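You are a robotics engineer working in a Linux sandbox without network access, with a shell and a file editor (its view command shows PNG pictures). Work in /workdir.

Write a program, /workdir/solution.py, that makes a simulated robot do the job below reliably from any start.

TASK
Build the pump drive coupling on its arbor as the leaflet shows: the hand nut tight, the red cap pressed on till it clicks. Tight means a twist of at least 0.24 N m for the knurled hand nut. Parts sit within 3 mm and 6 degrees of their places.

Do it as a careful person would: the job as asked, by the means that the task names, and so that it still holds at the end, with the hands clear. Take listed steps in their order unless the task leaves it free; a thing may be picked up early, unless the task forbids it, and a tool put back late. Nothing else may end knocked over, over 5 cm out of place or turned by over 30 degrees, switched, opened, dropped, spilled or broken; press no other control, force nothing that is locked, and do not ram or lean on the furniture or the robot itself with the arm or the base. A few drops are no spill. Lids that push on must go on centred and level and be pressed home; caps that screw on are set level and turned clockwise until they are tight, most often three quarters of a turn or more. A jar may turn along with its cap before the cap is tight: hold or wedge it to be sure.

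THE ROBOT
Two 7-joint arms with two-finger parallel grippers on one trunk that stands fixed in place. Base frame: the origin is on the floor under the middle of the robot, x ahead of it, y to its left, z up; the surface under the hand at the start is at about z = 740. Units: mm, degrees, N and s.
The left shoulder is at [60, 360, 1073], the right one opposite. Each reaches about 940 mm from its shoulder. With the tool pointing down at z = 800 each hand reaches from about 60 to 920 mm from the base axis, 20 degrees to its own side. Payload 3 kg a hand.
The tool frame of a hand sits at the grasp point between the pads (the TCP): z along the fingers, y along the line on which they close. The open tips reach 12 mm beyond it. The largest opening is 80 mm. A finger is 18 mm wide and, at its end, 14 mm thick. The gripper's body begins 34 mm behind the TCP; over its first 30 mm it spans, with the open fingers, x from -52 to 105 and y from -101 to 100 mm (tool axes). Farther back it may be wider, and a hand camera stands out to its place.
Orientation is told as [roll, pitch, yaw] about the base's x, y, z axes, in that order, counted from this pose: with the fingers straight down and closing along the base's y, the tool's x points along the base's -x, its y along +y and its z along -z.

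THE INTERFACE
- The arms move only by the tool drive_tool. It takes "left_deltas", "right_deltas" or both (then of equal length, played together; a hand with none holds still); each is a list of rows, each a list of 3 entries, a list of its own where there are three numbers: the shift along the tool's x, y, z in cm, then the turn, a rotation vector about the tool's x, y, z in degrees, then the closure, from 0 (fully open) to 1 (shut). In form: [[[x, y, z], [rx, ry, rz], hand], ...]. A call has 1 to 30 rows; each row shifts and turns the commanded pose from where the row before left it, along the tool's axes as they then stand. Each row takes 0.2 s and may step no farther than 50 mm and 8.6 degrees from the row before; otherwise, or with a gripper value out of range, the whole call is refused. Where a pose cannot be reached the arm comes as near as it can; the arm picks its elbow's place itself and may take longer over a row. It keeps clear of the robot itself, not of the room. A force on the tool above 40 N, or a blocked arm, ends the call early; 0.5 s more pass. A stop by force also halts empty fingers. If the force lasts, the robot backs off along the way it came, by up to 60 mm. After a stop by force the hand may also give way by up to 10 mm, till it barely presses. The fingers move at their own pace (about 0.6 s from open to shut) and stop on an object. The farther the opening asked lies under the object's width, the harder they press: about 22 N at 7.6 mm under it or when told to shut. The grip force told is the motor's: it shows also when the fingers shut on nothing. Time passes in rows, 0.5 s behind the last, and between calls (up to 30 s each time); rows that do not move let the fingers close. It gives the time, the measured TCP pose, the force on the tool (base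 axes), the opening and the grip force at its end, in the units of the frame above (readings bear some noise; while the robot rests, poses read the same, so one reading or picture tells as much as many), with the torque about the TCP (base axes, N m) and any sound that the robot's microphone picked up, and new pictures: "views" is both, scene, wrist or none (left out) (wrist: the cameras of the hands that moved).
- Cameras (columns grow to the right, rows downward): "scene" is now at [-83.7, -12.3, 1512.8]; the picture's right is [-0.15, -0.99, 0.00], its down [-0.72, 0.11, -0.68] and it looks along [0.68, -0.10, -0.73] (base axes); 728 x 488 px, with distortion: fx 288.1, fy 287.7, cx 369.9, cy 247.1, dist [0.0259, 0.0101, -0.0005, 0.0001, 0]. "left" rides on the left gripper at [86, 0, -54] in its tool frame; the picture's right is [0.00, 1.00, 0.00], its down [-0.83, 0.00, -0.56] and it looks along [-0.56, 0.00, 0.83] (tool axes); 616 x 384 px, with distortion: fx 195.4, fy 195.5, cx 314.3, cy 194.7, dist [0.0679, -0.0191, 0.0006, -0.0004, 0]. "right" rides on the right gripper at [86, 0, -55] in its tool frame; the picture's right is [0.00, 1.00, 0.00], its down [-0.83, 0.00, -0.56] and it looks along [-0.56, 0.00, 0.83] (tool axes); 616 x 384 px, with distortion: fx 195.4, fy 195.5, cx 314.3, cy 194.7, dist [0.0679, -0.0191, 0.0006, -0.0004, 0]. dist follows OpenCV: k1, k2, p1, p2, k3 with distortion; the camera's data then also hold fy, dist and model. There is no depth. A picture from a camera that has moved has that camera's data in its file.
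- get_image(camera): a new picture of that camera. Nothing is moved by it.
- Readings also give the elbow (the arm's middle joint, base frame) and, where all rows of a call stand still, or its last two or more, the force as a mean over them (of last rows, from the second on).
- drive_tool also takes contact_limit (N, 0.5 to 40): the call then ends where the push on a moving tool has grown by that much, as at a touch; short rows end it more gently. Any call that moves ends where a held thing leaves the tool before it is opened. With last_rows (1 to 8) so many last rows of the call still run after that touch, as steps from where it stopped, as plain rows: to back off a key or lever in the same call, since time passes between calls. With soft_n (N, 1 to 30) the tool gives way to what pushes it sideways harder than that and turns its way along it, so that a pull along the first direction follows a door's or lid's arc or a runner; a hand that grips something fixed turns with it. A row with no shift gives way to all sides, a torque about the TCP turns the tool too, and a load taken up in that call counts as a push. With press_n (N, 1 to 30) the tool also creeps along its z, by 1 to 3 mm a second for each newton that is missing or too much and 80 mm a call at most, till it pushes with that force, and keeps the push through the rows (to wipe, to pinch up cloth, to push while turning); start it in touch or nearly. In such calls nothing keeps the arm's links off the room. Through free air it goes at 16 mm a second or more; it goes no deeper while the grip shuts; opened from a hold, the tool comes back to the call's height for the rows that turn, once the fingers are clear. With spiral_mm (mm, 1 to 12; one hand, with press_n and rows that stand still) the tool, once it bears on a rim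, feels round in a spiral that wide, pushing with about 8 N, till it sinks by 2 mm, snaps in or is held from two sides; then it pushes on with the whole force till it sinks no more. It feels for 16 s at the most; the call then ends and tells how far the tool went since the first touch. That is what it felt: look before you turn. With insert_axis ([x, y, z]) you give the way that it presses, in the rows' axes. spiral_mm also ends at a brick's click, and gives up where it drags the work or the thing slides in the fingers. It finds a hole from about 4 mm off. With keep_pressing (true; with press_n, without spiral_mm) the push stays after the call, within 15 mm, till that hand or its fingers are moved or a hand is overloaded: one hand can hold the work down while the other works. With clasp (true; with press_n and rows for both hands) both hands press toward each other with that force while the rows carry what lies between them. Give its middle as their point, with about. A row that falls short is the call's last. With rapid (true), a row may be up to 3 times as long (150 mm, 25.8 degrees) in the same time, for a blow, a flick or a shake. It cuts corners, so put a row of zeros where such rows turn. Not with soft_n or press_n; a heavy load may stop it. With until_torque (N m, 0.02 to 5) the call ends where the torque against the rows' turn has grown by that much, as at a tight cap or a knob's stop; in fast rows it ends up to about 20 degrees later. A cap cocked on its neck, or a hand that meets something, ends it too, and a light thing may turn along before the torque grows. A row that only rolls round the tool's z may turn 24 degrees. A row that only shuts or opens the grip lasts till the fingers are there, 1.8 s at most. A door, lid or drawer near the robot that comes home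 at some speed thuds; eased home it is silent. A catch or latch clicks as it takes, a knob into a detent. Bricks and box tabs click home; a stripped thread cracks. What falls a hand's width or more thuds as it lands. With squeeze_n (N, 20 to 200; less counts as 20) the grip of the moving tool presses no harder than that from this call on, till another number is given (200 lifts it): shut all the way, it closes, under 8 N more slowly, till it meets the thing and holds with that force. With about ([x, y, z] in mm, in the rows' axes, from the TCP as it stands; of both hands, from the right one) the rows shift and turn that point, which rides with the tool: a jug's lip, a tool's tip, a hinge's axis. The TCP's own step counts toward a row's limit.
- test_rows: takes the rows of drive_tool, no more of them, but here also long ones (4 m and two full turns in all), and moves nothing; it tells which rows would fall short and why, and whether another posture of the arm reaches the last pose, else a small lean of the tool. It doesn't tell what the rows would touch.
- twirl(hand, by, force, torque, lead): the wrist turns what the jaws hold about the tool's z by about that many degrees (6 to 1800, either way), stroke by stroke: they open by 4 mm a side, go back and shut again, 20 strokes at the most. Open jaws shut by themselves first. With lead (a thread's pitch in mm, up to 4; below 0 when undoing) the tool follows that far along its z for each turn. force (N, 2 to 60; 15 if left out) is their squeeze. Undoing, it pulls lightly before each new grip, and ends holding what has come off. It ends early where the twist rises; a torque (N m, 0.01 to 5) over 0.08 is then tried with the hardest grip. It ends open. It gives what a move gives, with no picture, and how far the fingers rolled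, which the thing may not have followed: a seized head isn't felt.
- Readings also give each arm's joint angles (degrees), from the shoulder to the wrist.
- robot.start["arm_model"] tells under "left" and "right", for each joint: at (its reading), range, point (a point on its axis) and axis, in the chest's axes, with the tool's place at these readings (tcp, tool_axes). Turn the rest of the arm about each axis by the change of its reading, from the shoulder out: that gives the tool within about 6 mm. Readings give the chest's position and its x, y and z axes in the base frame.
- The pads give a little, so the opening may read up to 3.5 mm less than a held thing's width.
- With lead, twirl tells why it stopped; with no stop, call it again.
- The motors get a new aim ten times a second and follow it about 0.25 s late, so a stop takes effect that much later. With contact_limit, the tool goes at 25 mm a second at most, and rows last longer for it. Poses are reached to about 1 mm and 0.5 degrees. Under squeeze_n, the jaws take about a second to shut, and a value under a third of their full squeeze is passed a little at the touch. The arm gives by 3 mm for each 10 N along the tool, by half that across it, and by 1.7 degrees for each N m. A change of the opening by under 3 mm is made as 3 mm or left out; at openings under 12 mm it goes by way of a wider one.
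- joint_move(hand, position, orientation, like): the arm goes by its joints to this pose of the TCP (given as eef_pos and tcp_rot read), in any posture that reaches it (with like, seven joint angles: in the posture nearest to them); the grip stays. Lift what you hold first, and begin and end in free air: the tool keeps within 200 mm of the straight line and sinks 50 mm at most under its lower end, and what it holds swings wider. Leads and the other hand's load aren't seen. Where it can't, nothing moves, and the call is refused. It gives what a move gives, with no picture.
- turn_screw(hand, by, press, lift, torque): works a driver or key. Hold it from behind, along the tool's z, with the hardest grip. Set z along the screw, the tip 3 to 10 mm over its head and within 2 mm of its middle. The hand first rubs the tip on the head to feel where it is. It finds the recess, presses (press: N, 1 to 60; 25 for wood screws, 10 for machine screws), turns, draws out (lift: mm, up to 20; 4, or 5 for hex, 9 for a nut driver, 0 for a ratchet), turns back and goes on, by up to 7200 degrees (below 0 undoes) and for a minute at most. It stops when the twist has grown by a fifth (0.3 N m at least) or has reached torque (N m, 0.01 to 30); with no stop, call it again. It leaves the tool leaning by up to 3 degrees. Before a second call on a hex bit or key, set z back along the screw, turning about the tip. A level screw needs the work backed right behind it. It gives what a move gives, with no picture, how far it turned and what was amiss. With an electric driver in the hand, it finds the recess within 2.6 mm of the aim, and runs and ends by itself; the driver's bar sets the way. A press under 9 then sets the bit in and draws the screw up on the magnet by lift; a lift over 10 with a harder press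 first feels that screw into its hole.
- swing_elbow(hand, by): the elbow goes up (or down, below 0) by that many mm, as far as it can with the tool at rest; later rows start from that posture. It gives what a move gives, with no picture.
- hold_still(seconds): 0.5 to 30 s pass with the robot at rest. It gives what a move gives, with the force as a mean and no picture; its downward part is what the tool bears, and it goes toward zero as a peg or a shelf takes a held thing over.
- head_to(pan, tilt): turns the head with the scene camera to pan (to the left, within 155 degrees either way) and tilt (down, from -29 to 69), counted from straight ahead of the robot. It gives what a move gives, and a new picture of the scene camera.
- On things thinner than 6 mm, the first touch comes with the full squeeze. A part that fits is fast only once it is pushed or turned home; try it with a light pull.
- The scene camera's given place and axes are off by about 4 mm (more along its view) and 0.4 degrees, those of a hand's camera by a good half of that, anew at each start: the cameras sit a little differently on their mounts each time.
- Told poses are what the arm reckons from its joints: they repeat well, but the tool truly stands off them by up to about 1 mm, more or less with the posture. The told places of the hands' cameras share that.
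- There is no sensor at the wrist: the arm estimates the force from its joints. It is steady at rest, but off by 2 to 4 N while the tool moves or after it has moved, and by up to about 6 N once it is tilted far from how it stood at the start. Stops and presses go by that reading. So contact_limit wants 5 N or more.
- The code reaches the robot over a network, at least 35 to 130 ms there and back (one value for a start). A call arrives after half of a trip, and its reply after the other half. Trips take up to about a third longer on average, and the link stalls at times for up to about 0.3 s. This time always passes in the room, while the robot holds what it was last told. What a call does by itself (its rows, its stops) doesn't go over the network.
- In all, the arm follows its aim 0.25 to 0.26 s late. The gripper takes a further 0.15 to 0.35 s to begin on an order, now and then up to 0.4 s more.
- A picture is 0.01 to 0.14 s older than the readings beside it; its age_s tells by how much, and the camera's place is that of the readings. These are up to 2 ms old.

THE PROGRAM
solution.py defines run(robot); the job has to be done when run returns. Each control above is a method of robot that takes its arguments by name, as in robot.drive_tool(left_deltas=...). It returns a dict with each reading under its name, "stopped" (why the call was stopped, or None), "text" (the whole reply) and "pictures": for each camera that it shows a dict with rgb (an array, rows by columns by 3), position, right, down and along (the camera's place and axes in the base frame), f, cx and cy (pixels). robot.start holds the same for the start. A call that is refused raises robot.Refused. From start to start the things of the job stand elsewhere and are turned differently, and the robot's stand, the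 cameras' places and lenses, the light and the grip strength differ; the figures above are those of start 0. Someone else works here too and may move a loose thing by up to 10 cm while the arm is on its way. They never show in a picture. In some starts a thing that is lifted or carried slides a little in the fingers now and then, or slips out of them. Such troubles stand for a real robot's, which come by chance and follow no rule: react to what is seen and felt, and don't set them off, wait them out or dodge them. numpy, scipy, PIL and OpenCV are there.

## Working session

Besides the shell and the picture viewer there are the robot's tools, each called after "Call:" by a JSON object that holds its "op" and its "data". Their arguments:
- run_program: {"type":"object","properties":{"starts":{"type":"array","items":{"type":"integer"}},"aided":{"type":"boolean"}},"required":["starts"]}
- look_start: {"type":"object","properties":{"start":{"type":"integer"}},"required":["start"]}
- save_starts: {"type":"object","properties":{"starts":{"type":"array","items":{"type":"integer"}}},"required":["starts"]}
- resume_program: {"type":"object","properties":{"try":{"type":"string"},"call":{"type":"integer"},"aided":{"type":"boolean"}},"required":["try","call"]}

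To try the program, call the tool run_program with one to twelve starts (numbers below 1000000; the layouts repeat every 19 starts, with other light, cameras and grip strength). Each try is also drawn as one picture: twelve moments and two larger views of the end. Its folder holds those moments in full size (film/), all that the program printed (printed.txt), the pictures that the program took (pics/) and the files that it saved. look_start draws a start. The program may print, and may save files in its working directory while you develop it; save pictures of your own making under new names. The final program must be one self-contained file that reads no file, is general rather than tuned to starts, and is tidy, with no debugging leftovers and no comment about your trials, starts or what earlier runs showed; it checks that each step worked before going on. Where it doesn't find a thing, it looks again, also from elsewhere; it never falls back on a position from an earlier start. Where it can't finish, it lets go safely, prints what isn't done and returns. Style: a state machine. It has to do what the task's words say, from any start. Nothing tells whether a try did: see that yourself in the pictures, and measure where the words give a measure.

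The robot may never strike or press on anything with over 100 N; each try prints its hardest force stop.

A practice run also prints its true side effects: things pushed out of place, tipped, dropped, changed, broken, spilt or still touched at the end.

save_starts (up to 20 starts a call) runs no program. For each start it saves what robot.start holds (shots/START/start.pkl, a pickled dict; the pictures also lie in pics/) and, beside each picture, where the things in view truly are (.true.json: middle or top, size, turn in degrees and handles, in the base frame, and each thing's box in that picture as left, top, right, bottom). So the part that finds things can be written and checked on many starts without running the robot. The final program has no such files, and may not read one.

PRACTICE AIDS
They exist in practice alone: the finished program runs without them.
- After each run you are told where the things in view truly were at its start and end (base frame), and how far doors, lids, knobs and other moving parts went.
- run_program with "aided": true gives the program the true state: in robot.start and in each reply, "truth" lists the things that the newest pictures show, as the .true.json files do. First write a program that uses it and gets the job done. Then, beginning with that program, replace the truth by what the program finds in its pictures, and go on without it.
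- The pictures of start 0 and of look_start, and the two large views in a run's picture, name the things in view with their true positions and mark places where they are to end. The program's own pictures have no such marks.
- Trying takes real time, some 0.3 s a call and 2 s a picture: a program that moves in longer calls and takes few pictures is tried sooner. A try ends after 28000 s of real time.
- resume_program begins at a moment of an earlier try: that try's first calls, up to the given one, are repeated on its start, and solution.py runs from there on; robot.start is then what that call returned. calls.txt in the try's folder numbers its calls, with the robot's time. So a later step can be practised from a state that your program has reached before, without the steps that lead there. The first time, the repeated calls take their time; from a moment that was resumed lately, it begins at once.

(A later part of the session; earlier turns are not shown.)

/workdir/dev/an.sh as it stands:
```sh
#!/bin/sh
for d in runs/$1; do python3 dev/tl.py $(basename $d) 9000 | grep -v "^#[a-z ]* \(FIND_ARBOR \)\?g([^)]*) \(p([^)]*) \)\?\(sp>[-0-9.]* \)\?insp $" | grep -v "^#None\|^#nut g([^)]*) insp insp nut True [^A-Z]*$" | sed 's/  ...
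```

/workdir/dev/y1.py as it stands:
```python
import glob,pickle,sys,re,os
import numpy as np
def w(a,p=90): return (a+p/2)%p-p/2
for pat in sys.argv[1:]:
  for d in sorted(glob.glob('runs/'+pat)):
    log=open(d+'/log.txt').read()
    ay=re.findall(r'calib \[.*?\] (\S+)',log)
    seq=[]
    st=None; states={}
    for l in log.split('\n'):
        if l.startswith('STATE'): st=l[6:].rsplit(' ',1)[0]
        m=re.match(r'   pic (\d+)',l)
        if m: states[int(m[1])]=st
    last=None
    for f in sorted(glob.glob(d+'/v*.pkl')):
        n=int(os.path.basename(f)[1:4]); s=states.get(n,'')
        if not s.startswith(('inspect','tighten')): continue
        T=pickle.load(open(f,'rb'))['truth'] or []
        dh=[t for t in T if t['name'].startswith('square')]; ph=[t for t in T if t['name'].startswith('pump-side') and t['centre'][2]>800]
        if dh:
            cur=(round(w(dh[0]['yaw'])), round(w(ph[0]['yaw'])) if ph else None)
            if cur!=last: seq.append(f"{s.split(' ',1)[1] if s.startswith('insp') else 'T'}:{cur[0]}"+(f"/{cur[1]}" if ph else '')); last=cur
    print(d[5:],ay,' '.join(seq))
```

Call:
{"op": "run_program", "data": {"starts": [103,104,105,106,107,108,109,110,111,112,113,114], "aided": true}}

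```text
start 103: the program ran to its end; ended at 939 s after 418 calls; force stops 0; side effects: none; picture: runs/043_start103/film.png
truly, at the start (base frame, mm): drive pin middle [892.0, 210.0, 762.0], turned 112.0 degrees; coupling bush middle [781.0, -26.0, 757.0], turned -125.0 degrees; drive pin middle [674.0, 109.0, 762.0], turned -8.0 degrees; coupling bush middle [725.0, -19.0, 757.0], turned 39.0 degrees; drive pin middle [516.0, 275.0, 762.0], turned -106.0 degrees; coupling bush middle [494.0, -100.0, 757.0], turned 15.0 degrees; drive pin middle [628.0, 92.0, 762.0], turned -161.0 degrees; coupling bush middle [688.0, -462.0, 757.0], turned 98.0 degrees; square-bore drive hub middle [488.0, 143.0, 753.0], turned 108.0 degrees; spacer collar middle [539.0, -23.0, 745.0], turned 11.0 degrees; pump-side hub middle [694.0, -284.0, 756.0], turned 29.0 degrees; thrust washer middle [487.0, -377.0, 754.0], turned -53.0 degrees; knurled hand nut middle [512.0, -218.0, 748.0], turned -158.0 degrees; thread guard cap middle [592.0, 87.0, 747.0], turned 140.0 degrees; washer stand middle [487.0, -377.0, 746.0], turned -53.0 degrees; pin rack middle [725.0, 190.0, 750.0], turned -90.0 degrees
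truly, at the end (base frame, mm): drive pin middle [609.0, -39.0, 788.0], turned 113.0 degrees; coupling bush middle [608.0, -39.0, 793.0], turned -139.0 degrees; coupling bush middle [610.0, -92.0, 793.0], turned 110.0 degrees; drive pin middle [609.0, -91.0, 788.0], turned -168.0 degrees; coupling bush middle [660.0, -39.0, 793.0], turned -3.0 degrees; drive pin middle [661.0, -39.0, 788.0], turned 69.0 degrees; coupling bush middle [661.0, -91.0, 793.0], turned 30.0 degrees; square-bore drive hub middle [635.0, -65.0, 777.0], turned 1.0 degrees; pump-side hub middle [635.0, -65.0, 816.0], turned 91.0 degrees; thrust washer middle [635.0, -65.0, 834.0], turned 11.0 degrees; knurled hand nut middle [635.0, -65.0, 844.0], turned 140.0 degrees; thread guard cap middle [635.0, -65.0, 863.0], turned 133.0 degrees
The pin could not be taken where it was seen; looking again.
The coupling is built.

start 104: the program ran to its end; ended at 866 s after 375 calls; force stops 0; side effects: none; picture: runs/043_start104/film.png
truly, at the start (base frame, mm): drive pin middle [635.0, 257.0, 762.0], turned -137.0 degrees; coupling bush middle [770.0, -58.0, 757.0], turned -99.0 degrees; drive pin middle [645.0, 210.0, 762.0], turned -146.0 degrees; coupling bush middle [647.0, -369.0, 757.0], turned 47.0 degrees; drive pin middle [773.0, 111.0, 762.0], turned 70.0 degrees; coupling bush middle [857.0, -340.0, 757.0], turned 39.0 degrees; drive pin middle [730.0, 118.0, 762.0], turned 138.0 degrees; coupling bush middle [575.0, -291.0, 757.0], turned -18.0 degrees; square-bore drive hub middle [549.0, 430.0, 753.0], turned 69.0 degrees; spacer collar middle [488.0, 125.0, 745.0], turned -130.0 degrees; pump-side hub middle [465.0, -83.0, 756.0], turned -135.0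 degrees; thrust washer middle [675.0, -261.0, 754.0], turned -116.0 degrees; knurled hand nut middle [824.0, -173.0, 748.0], turned -64.0 degrees; thread guard cap middle [807.0, 382.0, 747.0], turned 99.0 degrees; pin rack middle [725.0, 340.0, 750.0], turned -90.0 degrees; washer stand middle [675.0, -261.0, 746.0], turned -116.0 degrees
truly, at the end (base frame, mm): drive pin middle [661.0, 111.0, 788.0], turned -49.0 degrees; coupling bush middle [661.0, 111.0, 793.0], turned 115.0 degrees; coupling bush middle [609.0, 111.0, 793.0], turned 141.0 degrees; drive pin middle [609.0, 111.0, 788.0], turned 37.0 degrees; coupling bush middle [609.0, 59.0, 793.0], turned 98.0 degrees; drive pin middle [609.0, 59.0, 788.0], turned 137.0 degrees; coupling bush middle [661.0, 59.0, 793.0], turned -127.0 degrees; square-bore drive hub middle [635.0, 85.0, 777.0], turned 0.0 degrees; pump-side hub middle [635.0, 85.0, 816.0], turned -90.0 degrees; thrust washer middle [635.0, 85.0, 834.0], turned -22.0 degrees; knurled hand nut middle [635.0, 85.0, 844.0], turned -102.0 degrees; thread guard cap middle [635.0, 85.0, 863.0], turned 78.0 degrees
The coupling is built.

start 105: the program ran to its end; ended at 1043 s after 455 calls; force stops 0; side effects: none; picture: runs/043_start105/film.png
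truly, at the start (base frame, mm): drive pin middle [583.0, 212.0, 762.0], turned 166.0 degrees; coupling bush middle [544.0, -478.0, 757.0], turned -148.0 degrees; drive pin middle [460.0, 114.0, 762.0], turned 124.0 degrees; coupling bush middle [765.0, -173.0, 757.0], turned -26.0 degrees; drive pin middle [768.0, -44.0, 762.0], turned -138.0 degrees; coupling bush middle [760.0, -410.0, 757.0], turned 132.0 degrees; drive pin middle [608.0, 61.0, 762.0], turned 136.0 degrees; coupling bush middle [736.0, -467.0, 757.0], turned 122.0 degrees; square-bore drive hub middle [471.0, -72.0, 753.0], turned -95.0 degrees; spacer collar middle [538.0, 191.0, 745.0], turned -89.0 degrees; pump-side hub middle [678.0, -282.0, 756.0], turned -161.0 degrees; thrust washer middle [610.0, -447.0, 754.0], turned -91.0 degrees; knurled hand nut middle [566.0, -254.0, 748.0], turned 36.0 degrees; thread guard cap middle [498.0, 274.0, 747.0], turned -100.0 degrees; pin rack middle [725.0, 140.0, 750.0], turned -90.0 degrees; coupling leaflet middle [931.0, -190.0, 873.0], turned -90.0 degrees
truly, at the end (base frame, mm): coupling bush middle [661.0, -88.0, 793.0], turned -148.0 degrees; drive pin middle [662.0, -141.0, 788.0], turned -26.0 degrees; coupling bush middle [609.0, -89.0, 793.0], turned -46.0 degrees; drive pin middle [609.0, -89.0, 788.0], turned -167.0 degrees; coupling bush middle [609.0, -141.0, 793.0], turned -73.0 degrees; drive pin middle [661.0, -89.0, 788.0], turned 78.0 degrees; coupling bush middle [662.0, -141.0, 793.0], turned 41.0 degrees; square-bore drive hub middle [635.0, -115.0, 777.0], turned -90.0 degrees; pump-side hub middle [635.0, -115.0, 816.0], turned -179.0 degrees; thrust washer middle [635.0, -115.0, 834.0], turned 13.0 degrees; knurled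 hand nut middle [635.0, -115.0, 844.0], turned -2.0 degrees; thread guard cap middle [635.0, -115.0, 863.0], turned 154.0 degrees
The washer has slipped out of the fingers; looking for it.
A move ended early; planning anew.
The coupling is built.

start 106: the program ran to its end; ended at 790 s after 353 calls; force stops 0; side effects: none; picture: runs/043_start106/film.png
truly, at the start (base frame, mm): drive pin middle [704.0, -29.0, 762.0], turned 41.0 degrees; coupling bush middle [769.0, -357.0, 757.0], turned 140.0 degrees; drive pin middle [470.0, 168.0, 762.0], turned 115.0 degrees; coupling bush middle [488.0, -398.0, 757.0], turned -65.0 degrees; drive pin middle [479.0, 120.0, 762.0], turned 13.0 degrees; coupling bush middle [548.0, -100.0, 757.0], turned -122.0 degrees; drive pin middle [743.0, -39.0, 762.0], turned -3.0 degrees; coupling bush middle [634.0, -130.0, 757.0], turned -106.0 degrees; square-bore drive hub middle [612.0, 173.0, 753.0], turned -67.0 degrees; spacer collar middle [536.0, 298.0, 745.0], turned -18.0 degrees; pump-side hub middle [701.0, -240.0, 756.0], turned 91.0 degrees; thrust washer middle [600.0, -324.0, 754.0], turned -89.0 degrees; knurled hand nut middle [706.0, -382.0, 748.0], turned 7.0 degrees; thread guard cap middle [447.0, -50.0, 747.0], turned -125.0 degrees; washer stand middle [600.0, -324.0, 746.0], turned -89.0 degrees; pin rack middle [725.0, 240.0, 750.0], turned -90.0 degrees
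truly, at the end (base frame, mm): drive pin middle [609.0, -41.0, 788.0], turned 76.0 degrees; coupling bush middle [609.0, -41.0, 793.0], turned -75.0 degrees; drive pin middle [661.0, -41.0, 788.0], turned -12.0 degrees; coupling bush middle [662.0, -41.0, 793.0], turned -135.0 degrees; drive pin middle [661.0, 11.0, 788.0], turned 112.0 degrees; coupling bush middle [661.0, 12.0, 793.0], turned -102.0 degrees; drive pin middle [609.0, 11.0, 788.0], turned -11.0 degrees; coupling bush middle [609.0, 10.0, 793.0], turned -87.0 degrees; square-bore drive hub middle [635.0, -15.0, 777.0], turned -90.0 degrees; spacer collar middle [635.0, -15.0, 795.0], turned -91.0 degrees; pump-side hub middle [635.0, -15.0, 816.0], turned 91.0 degrees; knurled hand nut middle [635.0, -15.0, 844.0], turned -12.0 degrees; thread guard cap middle [635.0, -15.0, 863.0], turned -129.0 degrees
The coupling is built.

start 107: the program ran to its end; ended at 824 s after 364 calls; force stops 0; side effects: none; picture: runs/043_start107/film.png
truly, at the start (base frame, mm): drive pin middle [530.0, 139.0, 762.0], turned 31.0 degrees; coupling bush middle [769.0, 14.0, 757.0], turned -113.0 degrees; drive pin middle [663.0, 320.0, 762.0], turned 142.0 degrees; coupling bush middle [706.0, -284.0, 757.0], turned 126.0 degrees; drive pin middle [669.0, -103.0, 762.0], turned -137.0 degrees; coupling bush middle [883.0, -338.0, 757.0], turned -160.0 degrees; drive pin middle [770.0, 335.0, 762.0], turned -8.0 degrees; coupling bush middle [781.0, -288.0, 757.0], turned -108.0 degrees; square-bore drive hub middle [466.0, 15.0, 753.0], turned 65.0 degrees; spacer collar middle [840.0, 255.0, 745.0], turned 27.0 degrees; pump-side hub middle [602.0, -198.0, 756.0], turned 31.0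 degrees; thrust washer middle [506.0, -327.0, 754.0], turned -68.0 degrees; knurled hand nut middle [735.0, -152.0, 748.0], turned -122.0 degrees; thread guard cap middle [647.0, 149.0, 747.0], turned 102.0 degrees; washer stand middle [506.0, -327.0, 746.0], turned -68.0 degrees
truly, at the end (base frame, mm): drive pin middle [661.0, 12.0, 788.0], turned 132.0 degrees; coupling bush middle [609.0, -41.0, 793.0], turned -77.0 degrees; coupling bush middle [662.0, -41.0, 793.0], turned -29.0 degrees; drive pin middle [609.0, 12.0, 788.0], turned -138.0 degrees; coupling bush middle [608.0, 11.0, 793.0], turned 85.0 degrees; drive pin middle [609.0, -41.0, 788.0], turned 3.0 degrees; coupling bush middle [661.0, 12.0, 793.0], turned 160.0 degrees; square-bore drive hub middle [635.0, -15.0, 777.0], turned 90.0 degrees; pump-side hub middle [635.0, -15.0, 816.0], turned -180.0 degrees; thrust washer middle [635.0, -15.0, 834.0], turned 15.0 degrees; knurled hand nut middle [635.0, -15.0, 844.0], turned -104.0 degrees; thread guard cap middle [635.0, -15.0, 863.0], turned 67.0 degrees
The coupling is built.

start 108: the program ran to its end; ended at 841 s after 370 calls; force stops 0; side effects: none; picture: runs/043_start108/film.png
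truly, at the start (base frame, mm): drive pin middle [604.0, 165.0, 762.0], turned -94.0 degrees; coupling bush middle [652.0, -508.0, 757.0], turned 112.0 degrees; drive pin middle [724.0, 254.0, 762.0], turned -11.0 degrees; coupling bush middle [836.0, -330.0, 757.0], turned -161.0 degrees; drive pin middle [703.0, 51.0, 762.0], turned 105.0 degrees; coupling bush middle [663.0, -424.0, 757.0], turned 119.0 degrees; drive pin middle [944.0, 265.0, 762.0], turned 176.0 degrees; coupling bush middle [856.0, -451.0, 757.0], turned -130.0 degrees; square-bore drive hub middle [521.0, 38.0, 753.0], turned 163.0 degrees; spacer collar middle [686.0, 386.0, 745.0], turned 132.0 degrees; pump-side hub middle [740.0, -214.0, 756.0], turned -129.0 degrees; thrust washer middle [498.0, -351.0, 754.0], turned -74.0 degrees; knurled hand nut middle [798.0, -49.0, 748.0], turned 24.0 degrees; thread guard cap middle [847.0, 76.0, 747.0], turned 50.0 degrees; washer stand middle [498.0, -351.0, 746.0], turned -74.0 degrees; pin rack middle [775.0, 190.0, 750.0], turned -90.0 degrees
truly, at the end (base frame, mm): drive pin middle [712.0, -91.0, 788.0], turned 25.0 degrees; coupling bush middle [711.0, -39.0, 793.0], turned 158.0 degrees; drive pin middle [711.0, -39.0, 788.0], turned 19.0 degrees; coupling bush middle [659.0, -39.0, 793.0], turned -179.0 degrees; drive pin middle [659.0, -91.0, 788.0], turned 64.0 degrees; coupling bush middle [712.0, -91.0, 793.0], turned 20.0 degrees; drive pin middle [659.0, -39.0, 788.0], turned -153.0 degrees; coupling bush middle [659.0, -91.0, 793.0], turned -61.0 degrees; square-bore drive hub middle [685.0, -65.0, 777.0], turned 180.0 degrees; pump-side hub middle [685.0, -65.0, 816.0], turned -89.0 degrees; knurled hand nut middle [685.0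, -65.0, 844.0], turned -149.0 degrees; thread guard cap middle [685.0, -65.0, 863.0], turned 81.0 degrees
The coupling is built.

start 109: the program ran to its end; ended at 900 s after 395 calls; force stops 0; side effects: none; picture: runs/043_start109/film.png
truly, at the start (base frame, mm): drive pin middle [598.0, 249.0, 762.0], turned 0.0 degrees; coupling bush middle [604.0, -311.0, 757.0], turned -33.0 degrees; drive pin middle [557.0, 193.0, 762.0], turned 49.0 degrees; coupling bush middle [749.0, -92.0, 757.0], turned 58.0 degrees; drive pin middle [764.0, 25.0, 762.0], turned -1.0 degrees; coupling bush middle [703.0, -422.0, 757.0], turned 88.0 degrees; drive pin middle [500.0, 372.0, 762.0], turned 55.0 degrees; coupling bush middle [681.0, -230.0, 757.0], turned -159.0 degrees; square-bore drive hub middle [824.0, 344.0, 753.0], turned -101.0 degrees; spacer collar middle [449.0, 206.0, 745.0], turned -87.0 degrees; pump-side hub middle [778.0, -309.0, 756.0], turned -5.0 degrees; thrust washer middle [597.0, -176.0, 754.0], turned -98.0 degrees; knurled hand nut middle [524.0, 22.0, 748.0], turned -84.0 degrees; thread guard cap middle [777.0, 78.0, 747.0], turned 91.0 degrees; washer stand middle [597.0, -176.0, 746.0], turned -98.0 degrees; pin rack middle [725.0, 290.0, 750.0], turned -90.0 degrees
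truly, at the end (base frame, mm): drive pin middle [609.0, 9.0, 788.0], turned -91.0 degrees; coupling bush middle [661.0, 9.0, 793.0], turned -114.0 degrees; coupling bush middle [609.0, 9.0, 793.0], turned 112.0 degrees; drive pin middle [609.0, 61.0, 788.0], turned -21.0 degrees; coupling bush middle [661.0, 61.0, 793.0], turned 109.0 degrees; drive pin middle [661.0, 61.0, 788.0], turned 123.0 degrees; coupling bush middle [608.0, 61.0, 793.0], turned -85.0 degrees; square-bore drive hub middle [635.0, 35.0, 777.0], turned 180.0 degrees; pump-side hub middle [635.0, 35.0, 816.0], turned 1.0 degrees; thrust washer middle [635.0, 35.0, 834.0], turned -14.0 degrees; knurled hand nut middle [635.0, 35.0, 844.0], turned 142.0 degrees; thread guard cap middle [635.0, 35.0, 863.0], turned 39.0 degrees
The coupling is built.

start 110: the program ran to its end; ended at 838 s after 380 calls; force stops 0; side effects: none; picture: runs/043_start110/film.png
truly, at the start (base frame, mm): drive pin middle [792.0, 210.0, 762.0], turned 116.0 degrees; coupling bush middle [946.0, -374.0, 757.0], turned 55.0 degrees; drive pin middle [599.0, 58.0, 762.0], turned 175.0 degrees; coupling bush middle [772.0, -88.0, 757.0], turned -95.0 degrees; drive pin middle [658.0, 36.0, 762.0], turned 34.0 degrees; coupling bush middle [782.0, -398.0, 757.0], turned 39.0 degrees; drive pin middle [621.0, 210.0, 762.0], turned 173.0 degrees; coupling bush middle [633.0, -304.0, 757.0], turned -100.0 degrees; square-bore drive hub middle [430.0, 45.0, 753.0], turned -76.0 degrees; spacer collar middle [427.0, 156.0, 745.0], turned -160.0 degrees; pump-side hub middle [487.0, -281.0, 756.0], turned -149.0 degrees; thrust washer middle [578.0, -458.0, 754.0], turned -85.0 degrees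; knurled hand nut middle [760.0, -160.0, 748.0], turned -105.0 degrees; thread guard cap middle [783.0, 139.0, 747.0], turned -88.0 degrees; washer stand middle [578.0, -458.0, 746.0], turned -85.0 degrees; inlet dust cap middle [565.0, 460.0, 748.0], turned -90.0 degrees
truly, at the end (base frame, mm): drive pin middle [609.0, -141.0, 788.0], turned 136.0 degrees; coupling bush middle [609.0, -141.0, 793.0], turned 120.0 degrees; drive pin middle [661.0, -89.0, 788.0], turned 97.0 degrees; coupling bush middle [609.0, -89.0, 793.0], turned -120.0 degrees; coupling bush middle [662.0, -141.0, 793.0], turned -90.0 degrees; drive pin middle [609.0, -89.0, 788.0], turned 23.0 degrees; coupling bush middle [661.0, -89.0, 793.0], turned -89.0 degrees; square-bore drive hub middle [635.0, -115.0, 777.0], turned -90.0 degrees; pump-side hub middle [635.0, -115.0, 816.0], turned -89.0 degrees; thrust washer middle [635.0, -115.0, 834.0], turned 11.0 degrees; knurled hand nut middle [635.0, -115.0, 844.0], turned -104.0 degrees; thread guard cap middle [635.0, -115.0, 863.0], turned -171.0 degrees
The coupling is built.

start 111: the program ran to its end; ended at 947 s after 423 calls; force stops 0; side effects: none; picture: runs/043_start111/film.png
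truly, at the start (base frame, mm): drive pin middle [723.0, 279.0, 762.0], turned -76.0 degrees; coupling bush middle [756.0, -73.0, 757.0], turned 10.0 degrees; drive pin middle [542.0, 52.0, 762.0], turned -79.0 degrees; coupling bush middle [655.0, -91.0, 757.0], turned -90.0 degrees; drive pin middle [792.0, 38.0, 762.0], turned 155.0 degrees; coupling bush middle [759.0, -293.0, 757.0], turned 180.0 degrees; drive pin middle [597.0, 377.0, 762.0], turned -100.0 degrees; coupling bush middle [820.0, -139.0, 757.0], turned -127.0 degrees; square-bore drive hub middle [634.0, 275.0, 753.0], turned 92.0 degrees; spacer collar middle [503.0, 398.0, 745.0], turned 159.0 degrees; pump-side hub middle [555.0, -108.0, 756.0], turned -118.0 degrees; thrust washer middle [673.0, -199.0, 754.0], turned -103.0 degrees; knurled hand nut middle [755.0, -214.0, 748.0], turned 140.0 degrees; thread guard cap middle [837.0, 338.0, 747.0], turned -104.0 degrees; pin rack middle [775.0, 340.0, 750.0], turned -90.0 degrees; inlet dust cap middle [615.0, 660.0, 748.0], turned -90.0 degrees
truly, at the end (base frame, mm): coupling bush middle [659.0, 111.0, 793.0], turned 9.0 degrees; drive pin middle [659.0, 59.0, 788.0], turned -118.0 degrees; coupling bush middle [711.0, 111.0, 793.0], turned 98.0 degrees; drive pin middle [659.0, 111.0, 788.0], turned 115.0 degrees; coupling bush middle [711.0, 59.0, 793.0], turned 90.0 degrees; drive pin middle [711.0, 111.0, 788.0], turned -30.0 degrees; coupling bush middle [659.0, 59.0, 793.0], turned -83.0 degrees; square-bore drive hub middle [685.0, 85.0, 777.0], turned 90.0 degrees; pump-side hub middle [685.0, 85.0, 816.0], turned -90.0 degrees; thrust washer middle [684.0, 85.0, 834.0], turned 11.0 degrees; knurled hand nut middle [685.0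, 85.0, 844.0], turned 119.0 degrees; thread guard cap middle [685.0, 85.0, 863.0], turned -168.0 degrees
The bush could not be taken where it was seen; looking again.
The coupling is built.

start 112: the program ran to its end; ended at 1017 s after 448 calls; force stops 0; side effects: none; picture: runs/043_start112/film.png
truly, at the start (base frame, mm): drive pin middle [638.0, 253.0, 762.0], turned 82.0 degrees; coupling bush middle [685.0, -204.0, 757.0], turned -152.0 degrees; drive pin middle [720.0, -44.0, 762.0], turned 178.0 degrees; coupling bush middle [777.0, -193.0, 757.0], turned -64.0 degrees; drive pin middle [763.0, 58.0, 762.0], turned 113.0 degrees; coupling bush middle [456.0, 131.0, 757.0], turned 170.0 degrees; drive pin middle [752.0, 125.0, 762.0], turned 115.0 degrees; coupling bush middle [764.0, -353.0, 757.0], turned 166.0 degrees; square-bore drive hub middle [377.0, 244.0, 753.0], turned 165.0 degrees; spacer collar middle [798.0, 336.0, 745.0], turned -65.0 degrees; pump-side hub middle [617.0, -72.0, 756.0], turned 11.0 degrees; thrust washer middle [536.0, -204.0, 754.0], turned -123.0 degrees; knurled hand nut middle [834.0, -306.0, 748.0], turned -22.0 degrees; thread guard cap middle [767.0, 181.0, 747.0], turned -9.0 degrees; pin rack middle [725.0, 340.0, 750.0], turned -90.0 degrees; washer stand middle [536.0, -204.0, 746.0], turned -123.0 degrees
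truly, at the end (base frame, mm): coupling bush middle [662.0, 111.0, 793.0], turned 77.0 degrees; drive pin middle [609.0, 112.0, 788.0], turned -163.0 degrees; coupling bush middle [608.0, 60.0, 793.0], turned -14.0 degrees; drive pin middle [608.0, 60.0, 788.0], turned 112.0 degrees; coupling bush middle [660.0, 59.0, 793.0], turned 179.0 degrees; drive pin middle [661.0, 111.0, 788.0], turned -86.0 degrees; coupling bush middle [609.0, 112.0, 793.0], turned -151.0 degrees; square-bore drive hub middle [635.0, 85.0, 777.0], turned 89.0 degrees; pump-side hub middle [635.0, 85.0, 816.0], turned 87.0 degrees; thrust washer middle [635.0, 85.0, 834.0], turned 158.0 degrees; knurled hand nut middle [635.0, 85.0, 844.0], turned -69.0 degrees; thread guard cap middle [635.0, 85.0, 863.0], turned -74.0 degrees
The coupling is built.

start 113: the program ran to its end; ended at 865 s after 374 calls; force stops 0; side effects: none; picture: runs/043_start113/film.png
truly, at the start (base frame, mm): drive pin middle [770.0, 66.0, 762.0], turned 137.0 degrees; coupling bush middle [696.0, -172.0, 757.0], turned 147.0 degrees; drive pin middle [506.0, 301.0, 762.0], turned -44.0 degrees; coupling bush middle [760.0, -360.0, 757.0], turned -108.0 degrees; drive pin middle [728.0, 237.0, 762.0], turned 58.0 degrees; coupling bush middle [762.0, 26.0, 757.0], turned -179.0 degrees; drive pin middle [632.0, -104.0, 762.0], turned -107.0 degrees; coupling bush middle [886.0, -396.0, 757.0], turned 5.0 degrees; square-bore drive hub middle [889.0, 323.0, 753.0], turned 85.0 degrees; spacer collar middle [660.0, 318.0, 745.0], turned 88.0 degrees; pump-side hub middle [420.0, -174.0, 756.0], turned -118.0 degrees; thrust washer middle [668.0, -283.0, 754.0], turned -121.0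 degrees; knurled hand nut middle [539.0, -206.0, 748.0], turned -96.0 degrees; thread guard cap middle [717.0, 326.0, 747.0], turned -114.0 degrees; washer stand middle [668.0, -283.0, 746.0], turned -121.0 degrees; pin rack middle [775.0, 240.0, 750.0], turned -90.0 degrees
truly, at the end (base frame, mm): drive pin middle [659.0, 12.0, 788.0], turned 57.0 degrees; coupling bush middle [711.0, -41.0, 793.0], turned 60.0 degrees; drive pin middle [712.0, 11.0, 788.0], turned 68.0 degrees; coupling bush middle [711.0, 11.0, 793.0], turned -127.0 degrees; coupling bush middle [659.0, -41.0, 793.0], turned 146.0 degrees; drive pin middle [711.0, -41.0, 788.0], turned 134.0 degrees; coupling bush middle [659.0, 12.0, 793.0], turned -60.0 degrees; square-bore drive hub middle [685.0, -15.0, 777.0], turned 89.0 degrees; pump-side hub middle [685.0, -15.0, 816.0], turned -90.0 degrees; thrust washer middle [686.0, -16.0, 834.0], turned 13.0 degrees; knurled hand nut middle [685.0, -15.0, 844.0], turned -137.0 degrees; thread guard cap middle [685.0, -15.0, 863.0], turned -166.0 degrees
The coupling is built.

start 114: the program ran to its end; ended at 866 s after 387 calls; force stops 0; side effects: none; picture: runs/043_start114/film.png
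truly, at the start (base frame, mm): drive pin middle [761.0, -117.0, 762.0], turned -132.0 degrees; coupling bush middle [554.0, -218.0, 757.0], turned 105.0 degrees; drive pin middle [662.0, 15.0, 762.0], turned -90.0 degrees; coupling bush middle [749.0, -57.0, 757.0], turned 65.0 degrees; drive pin middle [627.0, 174.0, 762.0], turned -58.0 degrees; coupling bush middle [827.0, -422.0, 757.0], turned -90.0 degrees; drive pin middle [464.0, -89.0, 762.0], turned -160.0 degrees; coupling bush middle [486.0, -396.0, 757.0], turned -148.0 degrees; square-bore drive hub middle [557.0, 62.0, 753.0], turned 66.0 degrees; spacer collar middle [639.0, 235.0, 745.0], turned 168.0 degrees; pump-side hub middle [682.0, -440.0, 756.0], turned -179.0 degrees; thrust washer middle [642.0, -346.0, 754.0], turned -85.0 degrees; knurled hand nut middle [660.0, -275.0, 748.0], turned 8.0 degrees; thread guard cap middle [786.0, 229.0, 747.0], turned -105.0 degrees; washer stand middle [642.0, -346.0, 746.0], turned -85.0 degrees; pin rack middle [725.0, 140.0, 750.0], turned -90.0 degrees
truly, at the end (base frame, mm): drive pin middle [609.0, -89.0, 788.0], turned -147.0 degrees; coupling bush middle [661.0, -141.0, 793.0], turned 26.0 degrees; coupling bush middle [609.0, -141.0, 793.0], turned 94.0 degrees; drive pin middle [609.0, -141.0, 788.0], turned -147.0 degrees; coupling bush middle [609.0, -89.0, 793.0], turned -170.0 degrees; drive pin middle [661.0, -89.0, 788.0], turned 148.0 degrees; coupling bush middle [661.0, -89.0, 793.0], turned -157.0 degrees; square-bore drive hub middle [635.0, -115.0, 777.0], turned -1.0 degrees; pump-side hub middle [635.0, -115.0, 816.0], turned -180.0 degrees; thrust washer middle [635.0, -115.0, 834.0], turned -12.0 degrees; knurled hand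 nut middle [635.0, -115.0, 844.0], turned -41.0 degrees; thread guard cap middle [635.0, -115.0, 863.0], turned 179.0 degrees
The coupling is built.
```

```bash
cd /workdir; dev/an.sh '043*' 420; python3 dev/y1.py '043*' | cut -c1-160
```

```text
043_start103 
#pin g(r y180 t15 c15) close(0.4 e[0.2, 0.2, -0.5]) MISS SURVEY s(0.83 e5 t0) g(r y180 t15 c14) insp 
#cap g(l y-70 t0 c4) off [0.3 -0.7 -7.2] 7.49 insp 
043_start104 
#bush g(r y50 t15 c14) close(0.92 e[-0.0, -3.4, -0.5]) insp 
#bush g(r y40 t30 c10) close(0.88 e[1.0, -2.9, -0.5]) p(t30) insp 
#bush g(r y150 t15 c17) close(0.92 e[0.8, -3.5, -0.5]) insp 
#cap g(l y-40 t0 c6) off [0.8 -1.4 -5.5] 5.87 insp 
043_start105 
#pin g(r y100 t15 c9) close(0.54 e[1.5, 1.2, -0.5]) ih([0.02 0.18 3.03] -0.05 0.74 36 err [0.5 0.1 2.6] tilt 0) sp>3.8 sp>3.4 off [-2.21 -1.1 -2.6] 4.08 ih([5.43 0.02 -6.2] -0.11 0.6 28 err [4.5 3.1 -4.] tilt 3) ih([0.45 -0.84 0.24] -0.04 0.76 31 err [4.7 3.5 -4.2] tilt 3) sp>-3.0 insp 
#washer g(r y0 t0 c9) LOST drop RECOVER SURVEY STUDY st(l0 0.77 e[2.2 2.2 -0.3] t0) g(r y0 t0 c10) insp 
#cap g(l y-60 t15 c7) off [-1.1 -0.2 -4.8] 5.08 insp 
043_start106 
#cap g(r y80 t0 c4) off [-0.1 0.5 -4.5] 4.63 insp 
043_start107 
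#cap g(l y-40 t0 c4) off [0. -0.4 -5.8] 5.96 insp 
043_start108 
#drive hub FIND_ARBOR g(r y100 t45 c14) p(t45) insp(z1.84 s0.84 n194 t[0.0]) 
#pin g(r y180 t15 c13) close(0.44 e[-1.6, -0.3, -0.5]) insp 
#pin g(l y-210 t45 c48) close(0.44 e[-0.5, 0.8, -0.5]) p(t45) insp 
#cap g(l y-180 t30 c16) p(t30) off [-0.4 0. -6.3] 6.59 insp 
043_start109 
#pin g(l y-40 t15 c9) close(0.5 e[0.1, 0.8, -0.5]) insp 
#bush g(r y40 t15 c16) sp>33.2 sp>-0.6 insp 
#cap g(l y-20 t0 c8) off [0.6 -0.5 -5.8] 6.35 insp 
043_start110 
#pin g(l y-170 t15 c14) close(0.54 e[-0.0, 0.5, -0.5]) insp 
#bush !! TEST right hand : row 5 (row 5: joint 2, 7 at its end (1 is at the shoulder); short by 48 !! TEST right hand : row 5 (row 5: joint 2, 7 at its end (1 is at the shoulder); short by 42 !! TEST right hand : row 5 (row 5: joint 2, 7 at its end (1 is at the shoulder); short by 30 !! TEST right hand : row 4 (row 4: joint 2, 7 at its end (1 is at the shoulder); short by 40 !! TEST right hand : row 5 (row 5: joint 2
#cap g(l y10 t0 c10) off [-0.3 -0.6 -7.5] 7.63 insp 
043_start111 
#pin STUDY st(l0 0.93 e[1.2 -0.2 -0.5] t0) g(r y190 t15 c20) insp 
#bush g(r y80 t15 c17) close(0.0 e[46.3, -22.4, -0.5]) MISS SURVEY g(r y60 t15 c17) insp 
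#cap g(l y-10 t0 c8) off [-0.4 -1.2 -5.2] 5.75 insp 
043_start112 
#nut g(r y50 t0 c6) insp insp nut False [0.13 -0.28 96.04] 0.63 err [0.9 0.4 0.2] tilt 0 insp nut True [-0.45 0.01 95.5] 0.62 err [0.5 0.6 -0.4] tilt 0 
043_start113 
#bush g(r y190 t30 c17) p(t30) insp(z2.05 s0.89 n89 t[0.0]) 
#cap g(l y-50 t0 c4) SHORT [-0.2 -2.1 -8.8] 9.46 insp 
043_start114 
#cap g(l y0 t0 c8) off [-0.5 -1.4 -5.3] 5.6 insp 
043_start103 ['0.17', '-0.25'] drive hub:0 pin:1 pin:-1 bush:0 bush:1 pump hub:1/2 T:1/1
043_start104 ['0.26', '-0.12'] drive hub:1 pin:2 pin:1 bush:0 pump hub:0/2 T:0/0
043_start105 ['-0.02', '0.07'] drive hub:0 bush:1 bush:0 pump hub:0/2 T:0/1
043_start106 ['0.11', '-0.17'] drive hub:1 pin:-1 pin:1 pin:0 pin:1 bush:0 pump hub:0/2 T:0/1
043_start107 ['-0.28', '-0.09'] drive hub:0 bush:1 pump hub:1/2 T:0/0
043_start108 ['0.09', '0.64'] drive hub:0 bush:-1 bush:0 pump hub:0/1
043_start109 ['0.14', '-0.01'] drive hub:0 pump hub:0/2 T:0/1
043_start110 ['-0.18', '0.09'] drive hub:0 pin:-1 pin:0 pump hub:0/1
043_start111 ['-0.05', '-0.03'] drive hub:0 pump hub:0/2 T:0/0
043_start112 ['0.02', '-0.24'] drive hub:1 pin:0 pump hub:0/1 T:0/-1 T:-1/-3
043_start113 ['0.04', '0.12'] drive hub:0 pin:-1 pump hub:-1/0
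043_start114 ['0.16', '-0.13'] drive hub:1 pin:-2 bush:-1 bush:0 pump hub:0/1 T:-1/0
```

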